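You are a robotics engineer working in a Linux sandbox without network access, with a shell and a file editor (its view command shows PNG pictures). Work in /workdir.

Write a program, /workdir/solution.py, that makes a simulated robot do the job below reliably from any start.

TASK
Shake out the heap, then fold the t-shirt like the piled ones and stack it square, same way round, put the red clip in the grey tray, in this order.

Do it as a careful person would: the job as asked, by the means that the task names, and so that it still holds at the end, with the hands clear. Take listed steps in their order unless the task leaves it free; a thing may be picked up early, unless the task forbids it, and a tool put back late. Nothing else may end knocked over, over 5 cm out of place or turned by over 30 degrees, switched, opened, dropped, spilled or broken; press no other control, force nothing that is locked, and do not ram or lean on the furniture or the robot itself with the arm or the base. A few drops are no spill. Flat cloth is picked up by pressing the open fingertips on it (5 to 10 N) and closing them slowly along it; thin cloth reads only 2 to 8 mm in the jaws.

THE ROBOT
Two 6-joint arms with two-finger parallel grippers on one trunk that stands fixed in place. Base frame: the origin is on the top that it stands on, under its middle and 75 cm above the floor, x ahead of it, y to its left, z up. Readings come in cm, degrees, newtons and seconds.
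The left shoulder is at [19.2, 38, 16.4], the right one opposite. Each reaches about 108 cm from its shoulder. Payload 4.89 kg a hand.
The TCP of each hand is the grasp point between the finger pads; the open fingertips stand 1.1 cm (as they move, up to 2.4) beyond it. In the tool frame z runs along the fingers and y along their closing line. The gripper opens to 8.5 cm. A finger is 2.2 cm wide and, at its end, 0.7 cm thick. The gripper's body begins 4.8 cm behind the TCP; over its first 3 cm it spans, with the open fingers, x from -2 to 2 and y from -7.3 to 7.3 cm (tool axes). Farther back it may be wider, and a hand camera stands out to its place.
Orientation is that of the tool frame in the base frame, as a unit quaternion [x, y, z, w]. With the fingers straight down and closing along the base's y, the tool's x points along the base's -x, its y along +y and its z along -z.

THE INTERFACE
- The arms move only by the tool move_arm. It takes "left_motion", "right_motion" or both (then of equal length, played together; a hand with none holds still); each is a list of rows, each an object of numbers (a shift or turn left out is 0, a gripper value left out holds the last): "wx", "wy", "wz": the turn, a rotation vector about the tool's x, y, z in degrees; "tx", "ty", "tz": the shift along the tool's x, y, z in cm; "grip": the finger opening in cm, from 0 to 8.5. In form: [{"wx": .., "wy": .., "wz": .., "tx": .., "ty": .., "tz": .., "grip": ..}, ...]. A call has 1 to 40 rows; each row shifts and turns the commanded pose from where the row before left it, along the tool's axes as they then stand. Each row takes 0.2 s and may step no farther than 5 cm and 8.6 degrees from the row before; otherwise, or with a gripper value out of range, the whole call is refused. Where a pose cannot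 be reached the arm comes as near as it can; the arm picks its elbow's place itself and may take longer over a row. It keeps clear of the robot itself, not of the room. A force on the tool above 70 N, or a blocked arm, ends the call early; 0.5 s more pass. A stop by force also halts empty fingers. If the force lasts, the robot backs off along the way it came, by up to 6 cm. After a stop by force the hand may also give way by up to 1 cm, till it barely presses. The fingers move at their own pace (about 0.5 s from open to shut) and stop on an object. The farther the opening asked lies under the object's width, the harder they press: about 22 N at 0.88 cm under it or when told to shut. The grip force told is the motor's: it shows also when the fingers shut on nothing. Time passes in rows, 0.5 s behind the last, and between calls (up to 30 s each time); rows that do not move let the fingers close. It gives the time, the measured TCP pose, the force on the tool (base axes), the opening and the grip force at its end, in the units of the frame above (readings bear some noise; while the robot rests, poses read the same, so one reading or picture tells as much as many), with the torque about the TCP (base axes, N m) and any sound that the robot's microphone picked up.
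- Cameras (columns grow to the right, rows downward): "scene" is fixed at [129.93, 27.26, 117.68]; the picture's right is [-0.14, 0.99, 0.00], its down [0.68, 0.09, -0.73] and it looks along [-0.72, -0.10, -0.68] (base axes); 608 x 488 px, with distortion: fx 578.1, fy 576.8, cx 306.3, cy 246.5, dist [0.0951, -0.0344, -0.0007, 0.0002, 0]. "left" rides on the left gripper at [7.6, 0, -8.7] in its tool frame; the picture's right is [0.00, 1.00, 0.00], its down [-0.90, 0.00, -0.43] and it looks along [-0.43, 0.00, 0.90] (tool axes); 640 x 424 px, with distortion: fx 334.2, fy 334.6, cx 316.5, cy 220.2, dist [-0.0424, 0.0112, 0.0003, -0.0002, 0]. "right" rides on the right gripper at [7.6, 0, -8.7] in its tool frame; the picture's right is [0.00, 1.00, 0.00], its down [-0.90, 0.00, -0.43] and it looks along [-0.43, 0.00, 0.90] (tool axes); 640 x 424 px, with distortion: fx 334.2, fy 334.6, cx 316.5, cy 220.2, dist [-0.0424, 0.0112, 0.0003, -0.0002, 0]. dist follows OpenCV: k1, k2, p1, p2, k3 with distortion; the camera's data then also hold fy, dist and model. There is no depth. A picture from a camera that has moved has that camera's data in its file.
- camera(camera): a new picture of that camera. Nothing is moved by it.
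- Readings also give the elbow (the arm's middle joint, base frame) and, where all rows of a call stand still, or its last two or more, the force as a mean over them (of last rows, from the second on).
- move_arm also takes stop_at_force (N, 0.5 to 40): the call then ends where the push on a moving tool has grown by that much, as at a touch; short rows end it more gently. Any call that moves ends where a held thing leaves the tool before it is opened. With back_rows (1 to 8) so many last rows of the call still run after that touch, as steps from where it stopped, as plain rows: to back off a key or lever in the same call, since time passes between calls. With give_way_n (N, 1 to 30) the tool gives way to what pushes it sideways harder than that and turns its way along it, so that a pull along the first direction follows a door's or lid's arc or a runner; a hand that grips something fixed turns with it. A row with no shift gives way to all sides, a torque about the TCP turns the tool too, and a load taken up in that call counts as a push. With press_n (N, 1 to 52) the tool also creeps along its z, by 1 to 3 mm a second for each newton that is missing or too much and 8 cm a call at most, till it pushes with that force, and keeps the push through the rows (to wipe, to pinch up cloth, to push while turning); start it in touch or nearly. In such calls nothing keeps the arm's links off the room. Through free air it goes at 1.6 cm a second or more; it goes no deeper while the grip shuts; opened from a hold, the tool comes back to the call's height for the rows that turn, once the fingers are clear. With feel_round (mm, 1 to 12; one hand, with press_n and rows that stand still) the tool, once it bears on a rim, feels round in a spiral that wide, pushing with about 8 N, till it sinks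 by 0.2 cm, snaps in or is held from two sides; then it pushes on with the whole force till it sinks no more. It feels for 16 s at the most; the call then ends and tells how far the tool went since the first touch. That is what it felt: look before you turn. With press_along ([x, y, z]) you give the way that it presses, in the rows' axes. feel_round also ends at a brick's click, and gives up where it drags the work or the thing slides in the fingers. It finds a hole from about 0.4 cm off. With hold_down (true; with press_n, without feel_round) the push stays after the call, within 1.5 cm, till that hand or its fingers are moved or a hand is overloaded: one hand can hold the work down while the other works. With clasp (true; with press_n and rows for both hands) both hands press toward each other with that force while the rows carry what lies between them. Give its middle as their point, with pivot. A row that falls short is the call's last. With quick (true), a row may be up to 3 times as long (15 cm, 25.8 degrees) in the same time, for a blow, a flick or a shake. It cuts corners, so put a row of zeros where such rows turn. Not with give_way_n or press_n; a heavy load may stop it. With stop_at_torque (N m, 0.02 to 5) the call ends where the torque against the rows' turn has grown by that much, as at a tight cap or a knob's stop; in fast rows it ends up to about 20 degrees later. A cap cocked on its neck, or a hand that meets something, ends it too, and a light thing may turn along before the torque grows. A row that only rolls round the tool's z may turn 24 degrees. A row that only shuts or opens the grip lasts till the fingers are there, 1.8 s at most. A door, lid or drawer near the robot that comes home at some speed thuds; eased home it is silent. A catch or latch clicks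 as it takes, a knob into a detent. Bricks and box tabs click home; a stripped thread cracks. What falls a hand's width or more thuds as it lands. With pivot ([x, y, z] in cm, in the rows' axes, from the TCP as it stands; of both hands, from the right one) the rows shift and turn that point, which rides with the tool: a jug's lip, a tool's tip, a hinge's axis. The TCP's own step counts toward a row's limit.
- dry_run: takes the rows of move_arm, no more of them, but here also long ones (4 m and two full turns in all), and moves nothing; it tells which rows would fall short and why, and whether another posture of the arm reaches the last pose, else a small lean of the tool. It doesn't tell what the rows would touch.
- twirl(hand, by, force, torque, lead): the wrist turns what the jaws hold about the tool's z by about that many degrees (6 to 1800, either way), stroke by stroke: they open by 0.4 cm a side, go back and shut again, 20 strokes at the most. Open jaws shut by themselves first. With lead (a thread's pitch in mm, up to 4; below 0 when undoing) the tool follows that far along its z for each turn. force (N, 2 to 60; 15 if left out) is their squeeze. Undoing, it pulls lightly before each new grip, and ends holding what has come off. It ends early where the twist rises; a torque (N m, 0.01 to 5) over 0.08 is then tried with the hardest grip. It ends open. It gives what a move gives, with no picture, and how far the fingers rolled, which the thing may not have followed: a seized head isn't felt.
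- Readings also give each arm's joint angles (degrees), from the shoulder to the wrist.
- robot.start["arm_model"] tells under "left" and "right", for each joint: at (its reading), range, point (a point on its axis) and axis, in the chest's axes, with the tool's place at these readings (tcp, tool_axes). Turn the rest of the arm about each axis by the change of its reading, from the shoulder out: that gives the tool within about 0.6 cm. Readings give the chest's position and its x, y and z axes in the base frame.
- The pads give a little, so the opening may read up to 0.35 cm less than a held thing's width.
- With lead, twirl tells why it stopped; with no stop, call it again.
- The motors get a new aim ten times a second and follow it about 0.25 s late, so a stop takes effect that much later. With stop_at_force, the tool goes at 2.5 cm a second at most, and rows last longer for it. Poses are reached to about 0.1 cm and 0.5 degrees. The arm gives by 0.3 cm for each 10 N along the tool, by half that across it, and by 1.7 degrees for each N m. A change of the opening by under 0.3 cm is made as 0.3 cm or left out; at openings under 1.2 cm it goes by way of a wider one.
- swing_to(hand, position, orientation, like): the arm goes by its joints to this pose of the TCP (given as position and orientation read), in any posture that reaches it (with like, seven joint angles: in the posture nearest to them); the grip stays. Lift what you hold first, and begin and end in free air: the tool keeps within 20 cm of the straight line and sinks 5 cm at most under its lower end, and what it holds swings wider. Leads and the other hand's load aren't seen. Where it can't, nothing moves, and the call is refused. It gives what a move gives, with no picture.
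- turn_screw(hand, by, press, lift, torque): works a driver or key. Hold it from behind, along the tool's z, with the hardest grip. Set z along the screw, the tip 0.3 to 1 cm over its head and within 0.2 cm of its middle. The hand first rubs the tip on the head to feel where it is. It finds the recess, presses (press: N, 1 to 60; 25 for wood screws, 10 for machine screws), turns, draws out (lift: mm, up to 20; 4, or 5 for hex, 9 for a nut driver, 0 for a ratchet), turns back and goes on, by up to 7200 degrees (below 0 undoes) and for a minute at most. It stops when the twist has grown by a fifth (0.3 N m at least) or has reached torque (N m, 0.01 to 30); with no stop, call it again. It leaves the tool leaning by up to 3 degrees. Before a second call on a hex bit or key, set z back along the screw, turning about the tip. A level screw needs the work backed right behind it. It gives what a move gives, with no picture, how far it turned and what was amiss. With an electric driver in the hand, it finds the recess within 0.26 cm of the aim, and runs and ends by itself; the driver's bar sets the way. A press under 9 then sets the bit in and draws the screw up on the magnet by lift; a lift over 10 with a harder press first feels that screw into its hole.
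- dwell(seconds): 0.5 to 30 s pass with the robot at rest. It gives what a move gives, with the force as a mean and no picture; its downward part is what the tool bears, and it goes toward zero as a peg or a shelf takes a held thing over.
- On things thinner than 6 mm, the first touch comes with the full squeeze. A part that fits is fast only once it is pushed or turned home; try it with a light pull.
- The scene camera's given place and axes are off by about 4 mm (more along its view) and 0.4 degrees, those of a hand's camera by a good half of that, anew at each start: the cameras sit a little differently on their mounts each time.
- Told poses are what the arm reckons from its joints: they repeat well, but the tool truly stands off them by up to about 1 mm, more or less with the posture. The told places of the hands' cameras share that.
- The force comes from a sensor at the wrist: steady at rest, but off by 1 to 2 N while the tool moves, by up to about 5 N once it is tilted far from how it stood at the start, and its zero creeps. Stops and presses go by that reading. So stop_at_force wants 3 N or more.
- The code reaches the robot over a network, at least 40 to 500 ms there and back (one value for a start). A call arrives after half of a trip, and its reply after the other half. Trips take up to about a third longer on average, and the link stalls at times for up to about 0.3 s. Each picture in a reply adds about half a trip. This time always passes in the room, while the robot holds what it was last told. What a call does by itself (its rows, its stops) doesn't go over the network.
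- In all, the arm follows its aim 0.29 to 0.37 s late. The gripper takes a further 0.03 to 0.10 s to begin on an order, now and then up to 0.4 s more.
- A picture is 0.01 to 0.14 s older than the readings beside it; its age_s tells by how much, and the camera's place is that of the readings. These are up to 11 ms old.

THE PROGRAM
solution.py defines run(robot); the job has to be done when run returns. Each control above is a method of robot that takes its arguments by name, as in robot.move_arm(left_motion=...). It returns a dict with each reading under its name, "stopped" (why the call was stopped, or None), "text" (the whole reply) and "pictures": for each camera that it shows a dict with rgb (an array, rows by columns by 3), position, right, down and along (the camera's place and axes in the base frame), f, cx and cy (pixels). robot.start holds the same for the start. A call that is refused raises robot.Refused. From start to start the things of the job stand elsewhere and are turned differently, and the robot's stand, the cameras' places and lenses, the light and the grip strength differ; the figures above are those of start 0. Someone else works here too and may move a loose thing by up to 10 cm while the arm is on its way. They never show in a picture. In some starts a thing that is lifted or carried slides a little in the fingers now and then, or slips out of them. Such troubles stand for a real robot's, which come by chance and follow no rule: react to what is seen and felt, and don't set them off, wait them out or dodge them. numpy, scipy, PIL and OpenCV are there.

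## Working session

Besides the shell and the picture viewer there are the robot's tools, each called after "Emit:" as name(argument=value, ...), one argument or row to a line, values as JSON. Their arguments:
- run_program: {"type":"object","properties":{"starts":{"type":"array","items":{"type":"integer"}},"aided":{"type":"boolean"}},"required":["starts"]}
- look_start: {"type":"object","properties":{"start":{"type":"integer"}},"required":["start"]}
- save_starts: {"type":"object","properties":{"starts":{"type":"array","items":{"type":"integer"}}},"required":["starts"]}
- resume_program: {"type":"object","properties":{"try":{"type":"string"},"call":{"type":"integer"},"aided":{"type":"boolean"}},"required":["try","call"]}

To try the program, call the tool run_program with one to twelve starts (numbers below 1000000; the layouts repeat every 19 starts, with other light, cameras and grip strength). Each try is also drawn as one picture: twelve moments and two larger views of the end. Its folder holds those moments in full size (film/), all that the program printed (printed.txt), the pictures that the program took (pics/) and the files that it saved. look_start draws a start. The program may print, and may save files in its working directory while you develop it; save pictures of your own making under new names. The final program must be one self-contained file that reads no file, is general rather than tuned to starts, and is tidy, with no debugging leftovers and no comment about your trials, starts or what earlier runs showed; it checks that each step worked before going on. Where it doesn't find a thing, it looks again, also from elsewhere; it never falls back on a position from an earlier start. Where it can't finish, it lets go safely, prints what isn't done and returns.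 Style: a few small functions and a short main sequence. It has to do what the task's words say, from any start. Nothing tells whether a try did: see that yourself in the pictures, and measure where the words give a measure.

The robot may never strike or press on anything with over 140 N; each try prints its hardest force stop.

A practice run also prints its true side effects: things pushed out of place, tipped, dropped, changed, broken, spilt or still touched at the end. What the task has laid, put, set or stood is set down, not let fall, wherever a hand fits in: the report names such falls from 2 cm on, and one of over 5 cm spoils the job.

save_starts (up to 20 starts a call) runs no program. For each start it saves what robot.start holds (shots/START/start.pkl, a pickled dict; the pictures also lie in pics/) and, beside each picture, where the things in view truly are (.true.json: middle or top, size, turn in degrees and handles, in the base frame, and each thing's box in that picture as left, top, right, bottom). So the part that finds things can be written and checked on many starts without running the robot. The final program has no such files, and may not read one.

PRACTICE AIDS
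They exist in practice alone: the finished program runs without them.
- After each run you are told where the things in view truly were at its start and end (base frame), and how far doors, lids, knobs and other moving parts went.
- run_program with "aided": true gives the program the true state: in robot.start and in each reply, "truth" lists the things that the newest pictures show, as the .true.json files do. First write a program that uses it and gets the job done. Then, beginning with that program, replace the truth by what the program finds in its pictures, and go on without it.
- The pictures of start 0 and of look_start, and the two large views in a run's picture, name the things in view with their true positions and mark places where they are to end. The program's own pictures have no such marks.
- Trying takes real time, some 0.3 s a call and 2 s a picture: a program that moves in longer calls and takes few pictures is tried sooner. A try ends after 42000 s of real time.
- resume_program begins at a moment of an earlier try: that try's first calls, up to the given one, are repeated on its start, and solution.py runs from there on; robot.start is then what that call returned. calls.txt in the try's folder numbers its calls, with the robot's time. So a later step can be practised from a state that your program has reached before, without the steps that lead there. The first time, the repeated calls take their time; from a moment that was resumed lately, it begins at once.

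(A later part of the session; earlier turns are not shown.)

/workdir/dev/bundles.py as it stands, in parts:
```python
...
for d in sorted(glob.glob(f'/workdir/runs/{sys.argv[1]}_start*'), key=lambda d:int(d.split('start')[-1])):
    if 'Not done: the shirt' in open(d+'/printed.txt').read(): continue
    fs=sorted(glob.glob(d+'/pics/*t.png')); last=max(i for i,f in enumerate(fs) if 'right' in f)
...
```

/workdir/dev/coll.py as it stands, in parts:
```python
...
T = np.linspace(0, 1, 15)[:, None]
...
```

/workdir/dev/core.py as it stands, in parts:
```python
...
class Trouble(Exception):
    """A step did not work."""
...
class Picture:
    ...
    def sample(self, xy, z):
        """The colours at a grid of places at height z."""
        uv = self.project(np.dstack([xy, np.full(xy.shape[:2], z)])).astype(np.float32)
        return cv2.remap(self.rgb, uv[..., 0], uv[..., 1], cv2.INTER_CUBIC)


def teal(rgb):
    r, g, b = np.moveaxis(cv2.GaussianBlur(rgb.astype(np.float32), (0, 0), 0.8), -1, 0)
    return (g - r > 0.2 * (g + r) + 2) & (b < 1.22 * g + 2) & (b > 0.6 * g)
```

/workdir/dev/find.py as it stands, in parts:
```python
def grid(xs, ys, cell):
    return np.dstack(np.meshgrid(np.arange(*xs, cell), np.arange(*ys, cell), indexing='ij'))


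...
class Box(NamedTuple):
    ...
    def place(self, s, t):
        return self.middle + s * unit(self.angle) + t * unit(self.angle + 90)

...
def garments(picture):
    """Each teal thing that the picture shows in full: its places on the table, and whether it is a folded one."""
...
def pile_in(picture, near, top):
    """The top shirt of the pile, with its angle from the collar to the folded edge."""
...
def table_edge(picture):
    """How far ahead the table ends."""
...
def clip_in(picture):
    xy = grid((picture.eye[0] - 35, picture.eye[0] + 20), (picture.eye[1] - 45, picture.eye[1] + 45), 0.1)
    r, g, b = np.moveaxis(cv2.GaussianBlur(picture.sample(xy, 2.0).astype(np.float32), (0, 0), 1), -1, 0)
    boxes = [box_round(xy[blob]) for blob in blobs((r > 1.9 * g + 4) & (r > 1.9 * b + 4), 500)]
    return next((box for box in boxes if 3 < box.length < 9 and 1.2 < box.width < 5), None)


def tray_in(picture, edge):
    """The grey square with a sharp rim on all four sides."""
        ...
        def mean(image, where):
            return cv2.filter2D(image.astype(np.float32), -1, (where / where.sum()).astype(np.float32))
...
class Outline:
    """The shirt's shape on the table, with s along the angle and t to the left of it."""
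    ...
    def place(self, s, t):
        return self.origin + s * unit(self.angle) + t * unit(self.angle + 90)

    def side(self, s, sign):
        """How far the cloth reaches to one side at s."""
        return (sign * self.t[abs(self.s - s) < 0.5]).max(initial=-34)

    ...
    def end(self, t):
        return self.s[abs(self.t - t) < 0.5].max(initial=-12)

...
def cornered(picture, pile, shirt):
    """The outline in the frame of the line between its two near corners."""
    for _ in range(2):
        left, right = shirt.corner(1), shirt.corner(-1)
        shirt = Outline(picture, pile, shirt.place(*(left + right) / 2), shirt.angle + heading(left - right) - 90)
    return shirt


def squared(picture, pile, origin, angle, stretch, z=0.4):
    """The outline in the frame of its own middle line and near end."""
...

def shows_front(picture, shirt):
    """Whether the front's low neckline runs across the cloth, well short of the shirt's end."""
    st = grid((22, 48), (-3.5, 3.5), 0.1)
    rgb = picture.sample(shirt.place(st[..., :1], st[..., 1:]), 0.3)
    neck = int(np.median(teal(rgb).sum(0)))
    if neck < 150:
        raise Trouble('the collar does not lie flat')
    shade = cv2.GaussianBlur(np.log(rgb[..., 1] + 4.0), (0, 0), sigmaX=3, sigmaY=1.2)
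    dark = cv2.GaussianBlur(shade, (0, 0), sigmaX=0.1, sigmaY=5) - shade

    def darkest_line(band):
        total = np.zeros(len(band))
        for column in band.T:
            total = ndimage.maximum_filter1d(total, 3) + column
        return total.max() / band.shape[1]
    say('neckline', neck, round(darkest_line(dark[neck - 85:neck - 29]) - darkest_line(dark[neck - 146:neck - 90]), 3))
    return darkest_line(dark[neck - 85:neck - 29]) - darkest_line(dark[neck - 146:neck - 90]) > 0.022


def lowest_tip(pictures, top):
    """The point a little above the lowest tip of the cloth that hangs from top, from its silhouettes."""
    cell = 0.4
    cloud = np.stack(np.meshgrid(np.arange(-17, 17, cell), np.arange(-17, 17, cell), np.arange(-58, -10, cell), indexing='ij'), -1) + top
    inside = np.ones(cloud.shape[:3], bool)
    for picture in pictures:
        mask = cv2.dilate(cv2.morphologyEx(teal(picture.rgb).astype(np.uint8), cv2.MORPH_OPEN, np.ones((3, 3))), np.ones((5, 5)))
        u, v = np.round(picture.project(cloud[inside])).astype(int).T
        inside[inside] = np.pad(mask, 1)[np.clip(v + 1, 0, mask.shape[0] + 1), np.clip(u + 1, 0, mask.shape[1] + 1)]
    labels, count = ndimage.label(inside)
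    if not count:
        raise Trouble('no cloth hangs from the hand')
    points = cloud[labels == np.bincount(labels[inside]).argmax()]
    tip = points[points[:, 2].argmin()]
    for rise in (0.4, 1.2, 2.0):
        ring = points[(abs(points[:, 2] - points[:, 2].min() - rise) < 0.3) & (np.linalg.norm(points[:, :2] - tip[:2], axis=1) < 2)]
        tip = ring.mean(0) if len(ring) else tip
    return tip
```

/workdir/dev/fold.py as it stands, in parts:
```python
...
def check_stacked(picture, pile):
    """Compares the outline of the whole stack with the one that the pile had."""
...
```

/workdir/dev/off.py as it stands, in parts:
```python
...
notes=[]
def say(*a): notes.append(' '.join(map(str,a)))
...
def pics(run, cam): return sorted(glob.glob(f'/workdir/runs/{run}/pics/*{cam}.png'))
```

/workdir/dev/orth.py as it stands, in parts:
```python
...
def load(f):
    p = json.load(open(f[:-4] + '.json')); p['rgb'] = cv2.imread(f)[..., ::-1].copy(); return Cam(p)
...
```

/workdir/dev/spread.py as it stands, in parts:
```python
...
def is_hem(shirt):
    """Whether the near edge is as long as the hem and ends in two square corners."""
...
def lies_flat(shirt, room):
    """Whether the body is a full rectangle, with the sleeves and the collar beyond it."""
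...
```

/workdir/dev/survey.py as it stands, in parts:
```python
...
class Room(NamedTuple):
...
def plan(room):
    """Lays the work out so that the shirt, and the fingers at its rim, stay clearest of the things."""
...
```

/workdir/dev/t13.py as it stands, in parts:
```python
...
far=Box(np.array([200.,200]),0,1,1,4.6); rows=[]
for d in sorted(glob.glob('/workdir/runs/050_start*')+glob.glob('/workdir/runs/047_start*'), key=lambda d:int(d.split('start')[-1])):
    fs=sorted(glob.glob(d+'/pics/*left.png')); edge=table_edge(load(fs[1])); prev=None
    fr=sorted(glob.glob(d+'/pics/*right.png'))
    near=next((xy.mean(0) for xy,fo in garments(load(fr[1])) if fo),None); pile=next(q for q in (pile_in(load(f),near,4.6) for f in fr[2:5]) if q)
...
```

View /workdir/view/a.png

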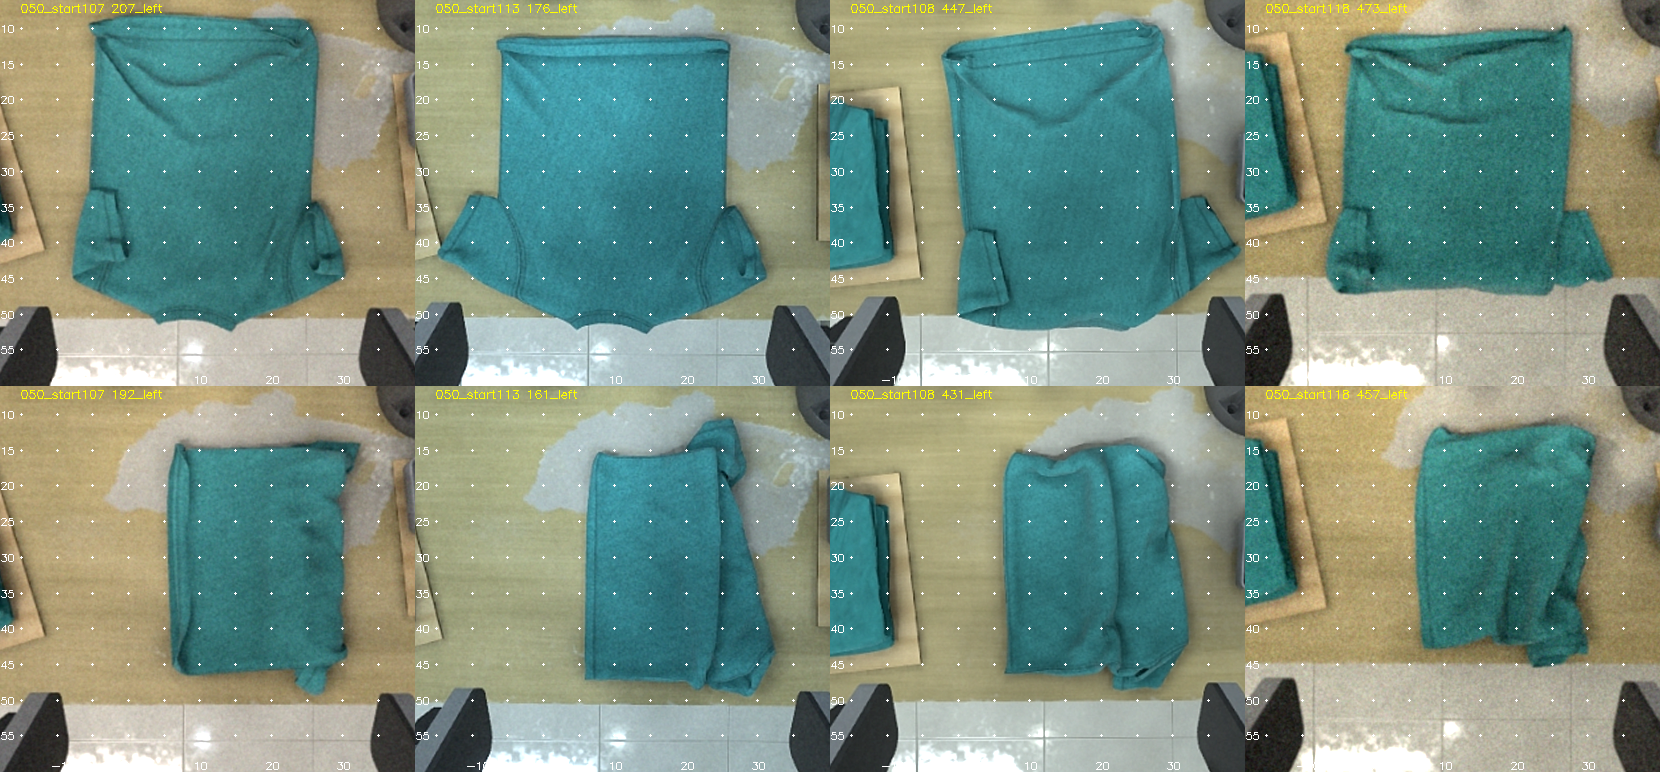

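```bash
cd /workdir; for d in runs/047_start*; do echo -n "${d##*start}: "; grep -E "^(flat|strip|bundle|beyond)" $d/log.txt | tail -4 | cut -c1-40 | tr '\n' '|'; echo; done; grep -E "^(hem|flat|strip|bundle|beyond|TROUBLE|face)" runs/047_start99/log.txt | cut -c1-150; cd dev; cat > t14.py <<'E'
exec(open('sim.py').read())
R='/workdir/runs/050_start118/pics/'
fs=pics('050_start118','right'); p=load(pics('050_start118','left')[1]); edge=table_edge(p)
pile=pile_in(load(fs[2]),(26,-21),4.6); room=plan(Room(edge,pile,[tray_in(p,edge),clip_in(p)])); print(room.lane,room.middle,pile)
for n in ('085','200','291','443','473'):
    sh=squared(load(R+n+'_left.png'),pile,room.lane.middle,room.lane.angle,(3,20)); print(n,lies_flat(sh,room),notes[-1])
for n in ('215','305','487'):
    q=load(R+n+'_left.png'); o=Outline(q,pile,(10,room.middle),0); h=cornered(q,pile,o); print(n,is_hem(h),notes[-1])
sh=squared(load(R+'085_left.png'),pile,room.lane.middle,room.lane.angle,(3,20))
st=squared(load(R+'113_left.png'),pile,sh.origin,sh.angle,(3,32),0.8); b=squared(load(R+'122_left.png'),pile,st.place(20,0),st.angle,(2,12),1.2)
print(st.origin,st.angle,b.origin,b.angle,b.t.min(),b.t.max(),[(round(b.side(s,1),1),round(b.side(s,-1),1)) for s in range(1,20,2)])
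E
python3 t14.py; cd ..;  python3 dev/orth.py 4 6 60 -18 40 0.14 0.4 runs/050_start118/pics/{113,122,200,291}_left.png
```

```text
100: flat [10.6  9.1] -0.4 -0.3 0.3 [-0.  -0.|strip [10.   9.5] -1.5 [7.4, 7.4, 7.6, 7|bundle [32.2  8.9] -1.5 21.6 -8.4 8.2 20|beyond [ 0.4 -0.2  0.4 -0.1]|
101: flat [11.   9.1] 0.0 -0.3 -0.1 [-0.  -0.|strip [10.6  9.5] -1.8 [7.2, 8.0, 7.6, 7|bundle [32.6  8.6] -1.8 21.6 -8.4 8.4 21|beyond [ 0.3  0.2  1.3 -0. ]|
102: flat [10.8 12.8] 2.5 -0.3 -0.1 [-0.2 -0.|strip [10.6 13. ] 2.7 [7.2, 7.2, 7.4, 7.|bundle [33.  13.9] 3.7 22.2 -8.2 8.4 20.|beyond [ 0.3 -0.   0.2  0. ]|
103: flat [11.  12.5] 0.5 -0.1 0.1 [ 0.2  0.2|strip [10.2 13.2] -0.3 [7.4, 7.8, 7.6, 7|bundle [32. 13.] -1.6 21.0 -8.2 8.0 21.0|beyond [0.9 0.1 0.6 0.1]|
104: flat [11.   9.9] 1.9 -0.5 -0.1 [ 0.2  0.|strip [10.8  9.2] 2.9 [7.2, 7.6, 7.4, 7.|bundle [33.  10.5] 3.7 22.0 -8.2 8.2 20.|beyond [0.2 0.1 0.8 0.1]|
105: flat [11.   9.3] 0.0 -0.1 0.3 [ 0.2  0.4|strip [10.8  9.9] -1.5 [7.4, 7.6, 7.6, 7|bundle [31.8  8.9] -1.5 20.8 -8.6 8.6 20|beyond [1.4 0.1 1.7 0.6]|
106: flat [11.6 12.8] 4.1 -0.1 0.1 [-0.2 -0.2|strip [10.9 11.7] 5.2 [8.0, 7.6, 8.0, 7.|bundle [33.2 13.7] 5.2 21.6 -8.0 8.4 21.|beyond [-0.4  0.   0.   0.3]|
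95: flat [10.8  9.3] 0.0 -0.3 0.3 [ 0.4 -0. |strip [10.4  9.5] -0.5 [8.0, 7.8, 8.0, 8|bundle [32.4  9.2] -0.5 21.6 -8.8 8.2 20|beyond [1.  0.1 1.4 0. ]|
96: flat [10.8  8.9] 0.0 -0.3 0.3 [ 0.2  0.2|strip [10.6  9. ] 0.3 [7.8, 8.0, 8.0, 8.|bundle [32.4  8.8] 1.2 21.6 -8.4 8.4 21.|beyond [-0.3  0.3  1.1  0.3]|
97: flat [11.4  9.4] -1.5 -0.9 -0.1 [-0.2 -0|strip [10.4  9.2] -2.0 [8.2, 8.4, 8.2, 8|bundle [32.6  8.3] -2.9 21.2 -8.6 8.4 20|beyond [-0.7  0.5  1.2  0.2]|
98: flat [10.8 12.6] 0.7 -0.5 -0.1 [ 0.2 -0.|strip [10.2 11.3] 2.9 [7.6, 8.4, 7.6, 8.|bundle [31.6 12.3] 1.8 20.8 -8.4 8.4 20.|beyond [ 1.2  0.1 -0.   1.1]|
99: flat [11.2 10.6] 1.2 -0.7 -0.1 [ 0.2 -0.|strip [10.8 11.5] 1.2 [7.2, 7.8, 7.4, 7.|bundle [33.8 11.8] 1.2 22.6 -8.2 8.2 15.|beyond [ 0.1  0.   1.7 -0. ]|
hem [37.7 18.5] 1.2 24.7 [-1.  -4.4 -8.4 -5.2 -1. ] [-0.66 -3.82 -0.71 -5.26] 490
TROUBLE the hem did not come to lie open
hem [31.2 13.4] 22.6 21.8 [ 0.2 -4.4 -6.6 -4.2 -1. ] [-0.32 -0.96 -0.35 -2.05] 596
hem [24.9 15.4] 6.9 14.6 [-0.  -0.4 -0.8 -1.  -0. ] [-0.32  0.36 -0.15  0.3 ] 645
TROUBLE the hem did not come to lie open
hem [35.2 21.4] -8.6 22.0 [-0.2 -7.2 -9.4 -1.  -0. ] [-0.6   0.48 -1.95  0.37] 582
hem [32.9 20.4] -9.1 21.5 [-0.6  1.2 -0.6 -2.4  0.2] [-0.22  0.18 -0.56  0.24] 504
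TROUBLE the hem did not come to lie open
hem [35.  21.5] -8.0 22.1 [-0.6 -6.2 -8.8 -3.  -0. ] [-0.62  0.38 -1.76  0.54] 609
hem [37.2 16.1] 3.5 23.8 [-0.2 -2.8 -5.2 -1.4 -0. ] [-0.2  -0.16 -7.23 -7.23] 355
TROUBLE the hem did not come to lie open
hem [31.6 11.4] 23.4 20.8 [-0.6  0.4  1.4  0.8 -0.2] [ 0.16 -0.72  0.1  -1.  ] 514
TROUBLE the hem did not come to lie open
hem [36.2 18.3] -2.0 24.0 [ -0.  -10.6  -9.   -5.4  -0.2] [-0.56  0.08 -1.07 -0.75] 585
hem [37.6 15.5] 2.4 25.7 [ -0.2  -1.6 -10.   -4.   -0.2] [-0.34 -2.66 -7.46 -7.46] 477
TROUBLE the hem did not come to lie open
hem [29.3 12.8] 25.5 21.2 [-0.2 -5.  -7.  -4.4 -0.4] [-0.36 -0.84 -0.37 -1.33] 691
hem [25.6 13.2] 9.8 14.7 [-0.2 -0.2 -0.2 -0.  -0. ] [-0.02  0.18  0.01  0.19] 666
flat [11.2 10.6] 1.2 -0.7 -0.1 [ 0.2 -0.2 -0.  -0.  -0. ] reach -24.2 20.2 36.4 1180
face False
strip [10.8 11.5] 1.2 [7.2, 7.8, 7.4, 7.6, 7.4, 7.6, 7.4, 7.4, 7.6, 7.4, 7.6, 7.6, 7.6, 7.8, 7.4, 7.6, 7.0, 7.8] -8.0 7.6
bundle [33.8 11.8] 1.2 22.6 -8.2 8.2 15.6 [np.float64(0.4), np.float64(-0.0), np.float64(-0.0)]
beyond [ 0.1  0.   1.7 -0. ]
Box(middle=array([11. , 10.5]), angle=0, length=0, width=0, top=0.0) 17.0 Box(middle=array([ 26.5904285 , -20.92329232]), angle=np.float64(13.537410206130454), length=np.float64(21.661316707807394), width=np.float64(17.427110301143323), top=4.6)
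085 True flat [11.4 10.6] 0.9 -0.5 -0.1 [-0.2 -0.  -0.  -0.  -0. ] reach -18.2 19.8 36.8 1137
200 False flat [11.2 11. ] -4.9 -1.9 -0.5 [ 1.2  0.6 -0.  -0.4 -0.8] reach -17.2 18.2 37.6 1066
291 False flat [10.8  9.8] 3.7 -1.7 -1.1 [-0.4 -0.4 -0.   0.4  0.2] reach -19.8 17.4 37.2 1095
443 True flat [11.4  9.5] 0.8 -0.7 0.1 [-0.4 -0.  -0.  -0.   0.2] reach -20.4 17.4 36.8 1136
473 False flat [11.  12.3] -2.7 -0.7 0.1 [ 0.8  0.4 -0.  -1.  -1.4] reach -17.2 22.2 36.4 1164
215 True hem [29.4 17.6] -5.3 15.6 [-0.  -0.4 -0.4 -0.4 -0.8] [ 0.16 -0.    0.23 -0.05] 433
305 True hem [28.1 17.4] 0.4 15.1 [-0.  -0.  -0.2 -0.8 -0.4] [0.02 0.02 0.21 0.06] 508
487 True hem [27.6 15.1] 1.5 15.3 [-0.8 -2.  -1.8 -1.2 -0.4] [-0.06  0.02 -0.04  0.31] 588
[11.59173793 11.12633425] -0.5217874263759141 [34.62880814 12.04348847] -10.300895524685904 -8.199999999999633 8.400000000000603 [(np.float64(7.8), np.float64(8.0)), (np.float64(8.2), np.float64(8.2)), (np.float64(8.2), np.float64(8.0)), (np.float64(8.4), np.float64(8.0)), (np.float64(8.4), np.float64(8.2)), (np.float64(8.0), np.float64(8.2)), (np.float64(6.8), np.float64(7.8)), (np.float64(2.0), np.float64(7.2)), (np.float64(-2.6), np.float64(6.4)), (np.float64(-34.0), np.float64(-34.0))]
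```

View /workdir/view/a.png

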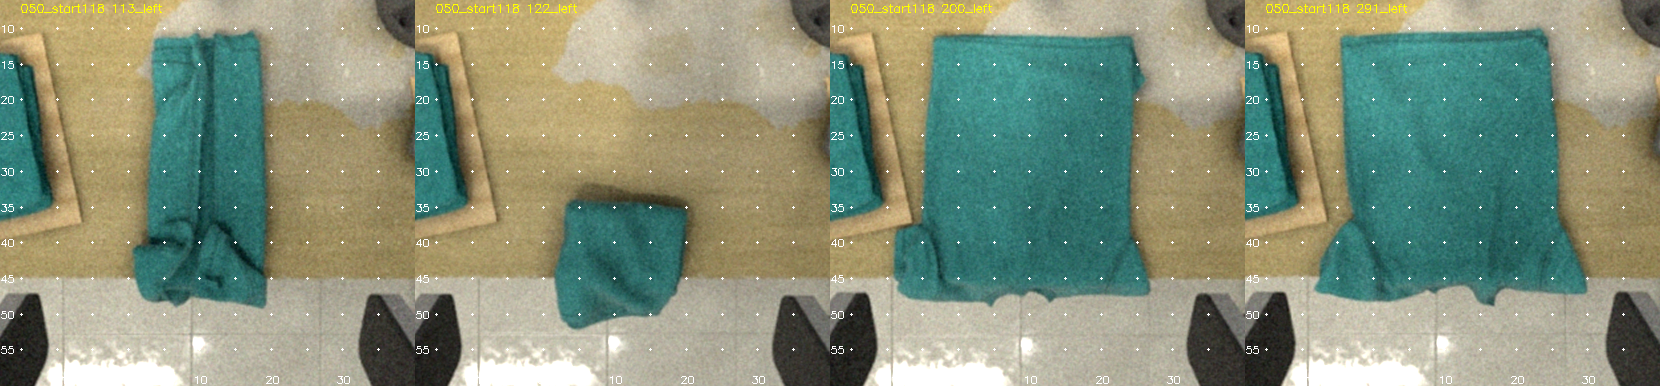

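```bash
cd /workdir/dev; cat > t15.py <<'E'
exec(open('sim.py').read())
import os
def neckline(picture, pile, z):
    st = grid((-pile.length / 2 - 1, 3), (-2.5, 2.5), 0.1)
    shade = cv2.GaussianBlur(np.log(picture.sample(pile.place(st[..., :1], st[..., 1:]), z)[..., 1] + 4.0), (0, 0), sigmaX=3, sigmaY=1.2)
    return cv2.GaussianBlur(shade, (0, 0), sigmaX=0.1, sigmaY=5) - shade
def trace(dark):
    total=np.zeros(len(dark)); n=dark.shape[1]//2; out=0
    for part in (dark.T[:n], dark.T[n:][::-1]):
        total=np.zeros(len(dark))
        for c in part: total=ndimage.maximum_filter1d(total,3)+c
        out=out+total
    return out/dark.shape[1]
ims=[]
for d in sorted(glob.glob('/workdir/runs/050_start*')+glob.glob('/workdir/runs/047_start*'), key=lambda d:int(d.split('start')[-1])):
    if 'Not done: the shirt' in open(d+'/printed.txt').read(): continue
    fr=sorted(glob.glob(d+'/pics/*right.png')); before,after=load(fr[-2]),load(fr[-1])
    pile=pile_in(before,after.eye[:2]-(3,0),4.6); check_stacked(after,pile)
    out=[]
    for p,z in ((before,4.6),(after,6.2)):
        tr=trace(neckline(p,pile,z)); pk=[i for i in range(20,len(tr)-1) if tr[i]==tr[max(i-5,0):i+6].max() and tr[i]>0.02]
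        out.append(' '.join(f'{i/10-1:.1f}:{tr[i]*1000:.0f}' for i in pk))
    print(d.split('start')[-1],notes[-1],'|',out[0],'|',out[1])
    st=grid((-14,14),(-12,12),0.15); im=after.sample(pile.place(st[...,:1],st[...,1:]),5.8)[...,::-1].astype(float); im=np.clip(im*150/np.median(im[50:-50,50:-50,1]),0,255).astype(np.uint8).copy()
    cv2.rectangle(im,(int((12-pile.width/2)/.15),int((14-pile.length/2)/.15)),(int((12+pile.width/2)/.15),int((14+pile.length/2)/.15)),(0,0,255),1); cv2.putText(im,d.split('start')[-1],(3,12),0,0.42,(0,0,160),1); ims.append(im)
cv2.imwrite('/workdir/view/a.png',np.vstack([np.hstack(ims[i:i+11]) for i in (0,11)]))
E
python3 t15.py
```

```text
95 beyond [ 1.   0.1  1.4 -0. ] | 2.4:57 6.5:71 | 3.1:73 4.5:65
96 beyond [-0.2  0.3  1.2  0.4] | 2.5:53 6.5:69 | 1.9:197 4.2:51 5.6:58
97 beyond [-0.7  0.5  1.1  0.1] | 2.4:55 6.5:69 | 2.0:147 6.0:48
98 beyond [ 1.2  0.1 -0.   1.1] | 2.6:56 6.6:70 | 2.6:166
99 beyond [ 0.2  0.   1.7 -0. ] | 2.4:53 6.3:70 | 2.4:92
100 beyond [ 0.5 -0.1  0.4  0. ] | 2.4:53 6.5:72 13.3:21 | 2.6:66 4.4:55
101 beyond [ 0.3  0.2  1.3 -0. ] | 2.5:61 6.6:72 | 1.8:128 5.5:55
102 beyond [ 0.4 -0.   0.3  0.1] | 2.3:55 6.4:67 | 2.6:99 4.2:48
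103 beyond [0.9 0.1 0.6 0. ] | 6.6:72 13.4:22 | 3.4:85 4.9:62 7.0:20
104 beyond [0.1 0.1 0.7 0. ] | 2.5:58 6.5:69 | 3.1:171 4.8:69
105 beyond [1.3 0.1 1.8 0.7] | 2.5:55 6.4:72 | 1.0:50 3.7:51 5.6:23
106 beyond [-0.3  0.   0.1  0.3] | 2.5:59 6.6:73 13.2:20 | 1.8:132 6.4:68 13.6:22
107 beyond [0.1 0.4 1.3 0.9] | 2.5:52 6.5:70 | 2.4:60 5.9:73 7.3:67
109 beyond [-0.5  1.3  1.4  0.1] | 2.5:58 6.6:73 | 2.0:189 5.7:98 7.3:64 9.4:20
110 beyond [-0.2  0.7  0.8  0.4] | 2.5:61 6.7:74 | 1.9:204 3.1:149 4.9:65
111 beyond [0.6 0.8 0.5 0.1] | 2.5:59 6.6:75 | 1.8:121
112 beyond [-0.4  0.7 -0.   0.1] | 2.6:57 6.7:71 | 1.6:81 3.2:64 5.5:68 8.0:20
113 beyond [ 0.8  0.9  1.3 -0. ] | 2.5:58 6.6:73 | 1.7:267 3.2:277 7.4:40 9.2:63
114 beyond [-0.   0.9  0.5  0.1] | 2.6:54 6.7:73 | 1.8:81 4.1:63 5.6:62
115 beyond [ 1.2 -0.   0.   1.6] | 2.4:59 6.5:73 13.2:21 | 2.3:84 4.8:61
116 beyond [0.5 0.3 0.2 0.1] | 2.5:54 6.6:71 | 1.7:98 3.2:142
117 beyond [0.4 0.1 0.1 0.8] | 2.4:58 6.4:70 | 2.2:71 4.0:63
```

View /workdir/view/a.png

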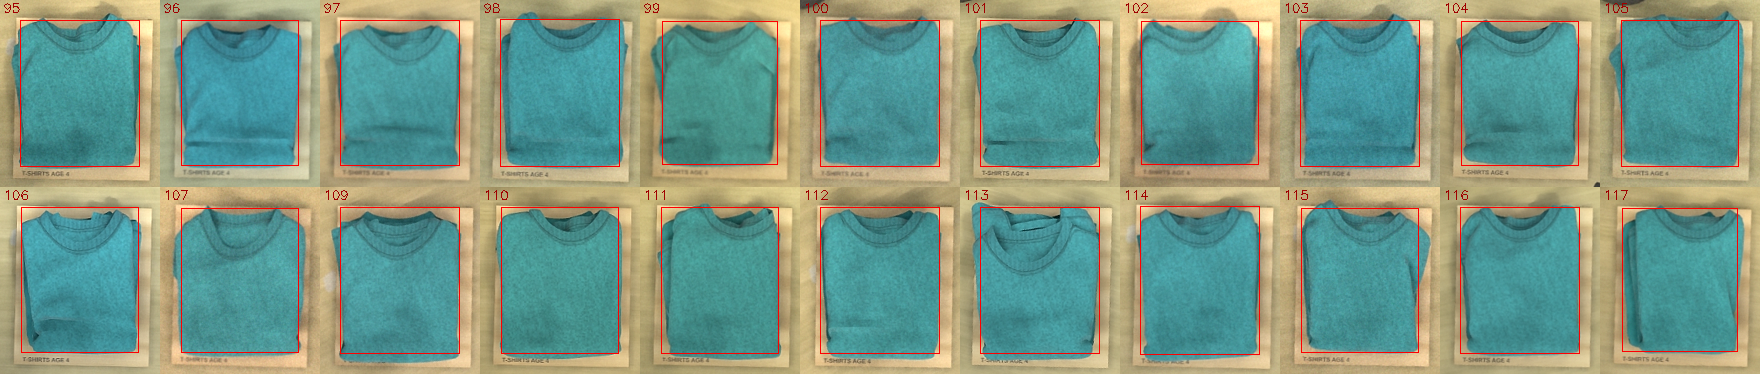

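```bash
cd /workdir; ls runs/050_start117/film | head -30; ls runs/040_start73/pics | tail -5; python3 - <<'E'
import json,glob
for s in (0,5,13):
    for f in glob.glob(f'shots/{s}/pics/*scene.true.json'):
        for t in json.load(open(f))['things']:
            if 't-shirt' in t['name'] or 'stock' in t['name']: print(s,{k:v for k,v in t.items() if k in('name','centre','size','yaw')})
E
grep -l size runs/*/printed.txt runs/*/*.txt 2>/dev/null | head; find runs -name "*.true.json" | head -3
```

```text
00_0s.png
01_18s.png
02_43s.png
03_63s.png
04_93s.png
05_112s.png
06_144s.png
07_176s.png
08_225s.png
09_271s.png
10_337s.png
11_391s.png
148_left.png
155_left.json
155_left.png
161_left.json
161_left.png
0 {'name': 'teal t-shirt', 'centre': [26.9, 10.1, 3.7]}
0 {'name': 'folded teal t-shirt', 'centre': [31.0, -25.0, 3.7], 'size': [18.9, 22.9, 2.1], 'yaw': 88.0}
0 {'name': 'folded teal t-shirt', 'centre': [31.2, -24.0, 1.6], 'size': [18.9, 22.9, 2.1], 'yaw': 86.0}
0 {'name': 'stock board', 'centre': [31.8, -24.6, 0.3], 'size': [23.0, 27.0, 0.6], 'yaw': 87.0}
5 {'name': 'teal t-shirt', 'centre': [26.9, 10.1, 3.7]}
5 {'name': 'folded teal t-shirt', 'centre': [28.8, -29.5, 3.7], 'size': [18.9, 22.9, 2.1], 'yaw': 86.0}
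5 {'name': 'folded teal t-shirt', 'centre': [28.9, -28.3, 1.6], 'size': [18.9, 22.9, 2.1], 'yaw': 84.0}
5 {'name': 'stock board', 'centre': [29.5, -29.1, 0.3], 'size': [23.0, 27.0, 0.6], 'yaw': 85.0}
13 {'name': 'teal t-shirt', 'centre': [26.9, 20.1, 3.7]}
13 {'name': 'folded teal t-shirt', 'centre': [32.6, -18.6, 3.7], 'size': [18.9, 22.9, 2.1], 'yaw': 96.0}
13 {'name': 'folded teal t-shirt', 'centre': [32.4, -18.1, 1.6], 'size': [18.9, 22.9, 2.1], 'yaw': 94.0}
13 {'name': 'stock board', 'centre': [33.3, -18.0, 0.3], 'size': [23.0, 27.0, 0.6], 'yaw': 95.0}
runs/050_start118/printed.txt
runs/050_start118/printed.txt
```

```bash
cd /workdir/dev; cat ed.py; cat > p1.py <<'E'
exec(open('ed.py').read())
def rep(f,a,b):
    s=open(f).read(); assert s.count(a)==1,(f,a,s.count(a)); open(f,'w').write(s.replace(a,b))
s=open('find.py').read(); i=s.index('def shows_front'); j=s.index('def lowest_tip')
open('find.py','w').write(s[:i]+'''def seam_in(picture, frame, z, first, last):
    """How dark the darkest thin line is that runs across the frame's middle, between s = first and last."""
    st = grid((first - 1.5, last + 1.5), (-3.5, 3.5), 0.1)
    green = picture.sample(frame.place(st[..., :1], st[..., 1:]), z)[..., 1]
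    shade = cv2.GaussianBlur(np.log(green + 4.0), (0, 0), sigmaX=3, sigmaY=1.2)
    dark = (cv2.GaussianBlur(shade, (0, 0), sigmaX=0.1, sigmaY=5) - shade)[15:-15]
    total = np.zeros(len(dark))
    for column in dark.T:
        total = ndimage.maximum_filter1d(total, 3) + column
    return total.max() / dark.shape[1]


def shows_front(picture, shirt):
    """Whether the front's low neckline runs across the cloth, well short of the shirt's end."""
    st = grid((22, 48), (-3.5, 3.5), 0.1)
    neck = 22 + 0.1 * np.median(teal(picture.sample(shirt.place(st[..., :1], st[..., 1:]), 0.3)).sum(0))
    if neck < 37:
        raise Trouble('the collar does not lie flat')
    say('neckline', round(neck, 1), round(seam_in(picture, shirt, 0.3, neck - 8.5, neck - 2.9) - seam_in(picture, shirt, 0.3, neck - 14.6, neck - 9), 3))
    return seam_in(picture, shirt, 0.3, neck - 8.5, neck - 2.9) - seam_in(picture, shirt, 0.3, neck - 14.6, neck - 9) > 0.022


'''+s[j:])
E
cat > t16.py <<'E'
exec(open('sim.py').read())
import os
for d in sorted(glob.glob('/workdir/runs/050_start*')+glob.glob('/workdir/runs/047_start*'), key=lambda d:int(d.split('start')[-1])):
    fs=sorted(glob.glob(d+'/pics/*left.png')); fr=sorted(glob.glob(d+'/pics/*right.png')); out=[]
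    near=next((xy.mean(0) for xy,fo in garments(load(fr[1])) if fo),None); pile=next(q for q in (pile_in(load(f),near,4.6) for f in fr[2:5]) if q)
    for a,b in zip(fs,fs[1:]):
        q=load(b)
        if q.eye[0]>60 and abs(q.eye[2]-25)<1:
            p=load(a); sh=squared(p,pile,(11.5,p.eye[1]),3,(3,20)); shows_front(q,sh); out.append(notes[-1].split()[-1])
    if 'seam_in' in globals() and 'Not done: the shirt' not in open(d+'/printed.txt').read():
        after=load(fr[-1]); pile=pile_in(load(fr[-2]),after.eye[:2]-(3,0),4.6); out.append('stack %.3f'%seam_in(after,pile,6.2,8.3-pile.length/2,12.5-pile.length/2))
    print(d.split('start')[-1],*out,end=' | ')
E
python3 t16.py; echo; echo; python3 p1.py; python3 t16.py
```

```text
def sub(f, a, b):
    s = open(f).read(); assert s.count(a) == 1, (f, a, s.count(a)); open(f, 'w').write(s.replace(a, b))
def between(f, a, b, new):
    s = open(f).read(); i = s.index(a); j = s.index(b, i) if b else len(s); open(f, 'w').write(s[:i] + new + s[j:])
95 0.002 | 

95 0.002 stack 0.013 | Traceback (most recent call last):
  File "/workdir/dev/t16.py", line 9, in <module>
    p=load(a); sh=squared(p,pile,(11.5,p.eye[1]),3,(3,20)); shows_front(q,sh); out.append(notes[-1].split()[-1])
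                                                            ~~~~~~~~~~~^^^^^^
  File "<string>", line 181, in shows_front
Trouble: the collar does not lie flat
Traceback (most recent call last):
  File "/workdir/dev/t16.py", line 9, in <module>
    p=load(a); sh=squared(p,pile,(11.5,p.eye[1]),3,(3,20)); shows_front(q,sh); out.append(notes[-1].split()[-1])
                                                            ~~~~~~~~~~~^^^^^^
  File "<string>", line 192, in shows_front
Trouble: the collar does not lie flat
```

```bash
cd /workdir/dev; cat > t17.py <<'E'
exec(open('sim.py').read())
import os
ims=[]
for d in sorted(glob.glob('/workdir/runs/050_start*')+glob.glob('/workdir/runs/047_start*')+glob.glob('/workdir/runs/040_start*'), key=lambda d:int(d.split('start')[-1])):
    fs=sorted(glob.glob(d+'/pics/*left.png')); fr=sorted(glob.glob(d+'/pics/*right.png'))
    near=next((xy.mean(0) for xy,fo in garments(load(fr[1])) if fo),None); pile=next(q for q in (pile_in(load(f),near,4.6) for f in fr[2:5]) if q)
    for f in fs[2:]:
        p=load(f)
        if p.eye[2]<60 or p.eye[1]>20: continue
        try: o=Outline(p,pile,(10,p.eye[1]),0); h=cornered(p,pile,o)
        except Exception: continue
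        if o.area<640 and np.ptp(o.t)>27 and is_hem(h) and abs(h.angle)<32:
            im=p.sample(grid((10,56),(-16,46),0.3),0.5)[...,::-1].astype(float); im=np.clip(im*190/np.percentile(im[...,1],90),0,255).astype(np.uint8).copy()
            cv2.putText(im,d.split('start')[-1]+' '+os.path.basename(f)[:3]+' %d'%o.area,(3,12),0,0.42,(0,255,255),1); ims.append(im)
while len(ims)%8: ims.append(ims[0]*0)
cv2.imwrite('/workdir/view/a.png',np.vstack([np.hstack(ims[i:i+8]) for i in range(0,len(ims),8)]))
E
sleep 45; python3 t17.py
```

```text
(no output)
```

View /workdir/view/a.png

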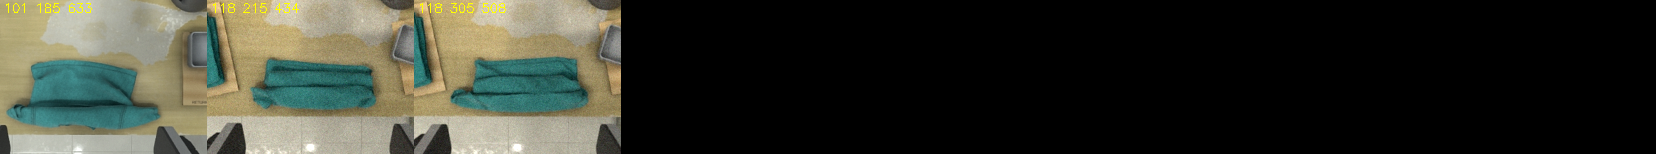

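```bash
cd /workdir/dev; sed -i 's/if q.eye\[0\]>60 and abs(q.eye\[2\]-25)<1:/if q.eye[0]>60 and abs(q.eye[2]-25)<1 and load(a).eye[2]>60 and load(a).eye[1]<14:/' t16.py; python3 t16.py; echo; echo; cp find.py /tmp/find_new.py; cp ../bak/ctx8/find.py find.py; python3 t16.py; cp /tmp/find_new.py find.py
```

```text
95 0.002 stack 0.013 | 96 -0.001 stack 0.012 | 97 0.004 stack 0.015 | 98 0.003 stack 0.016 | 99 0.008 stack 0.013 | 100 -0.001 stack 0.016 | 101 0.051 0.001 stack 0.014 | 102 0.001 stack 0.014 | 103 0.0 stack 0.014 | 104 -0.0 stack 0.015 | 105 -0.002 stack 0.014 | 106 0.002 stack 0.014 | 107 0.115 -0.002 stack 0.015 | 108 -0.0 -0.002 0.064 0.0 0.001 -0.002 | 109 0.002 stack 0.016 | 110 -0.002 stack 0.014 | 111 0.001 stack 0.013 | 112 0.001 stack 0.014 | 113 0.05 -0.002 stack 0.050 | 114 -0.0 stack 0.012 | 115 0.002 stack 0.016 | 116 0.002 stack 0.012 | 117 -0.0 stack 0.012 | 118 -0.002 0.033 | 

95 0.002 | 96 -0.001 | 97 0.004 | 98 0.003 | 99 0.008 | 100 -0.001 | 101 0.051 0.001 | 102 0.001 | 103 0.0 | 104 -0.0 | 105 -0.001 | 106 0.002 | 107 0.115 -0.002 | 108 -0.0 -0.002 0.067 0.0 0.001 -0.002 | 109 0.002 | 110 -0.001 | 111 0.001 | 112 0.001 | 113 0.049 -0.001 | 114 -0.0 | 115 0.002 | 116 0.002 | 117 0.001 | 118 -0.002 0.033 | 
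```

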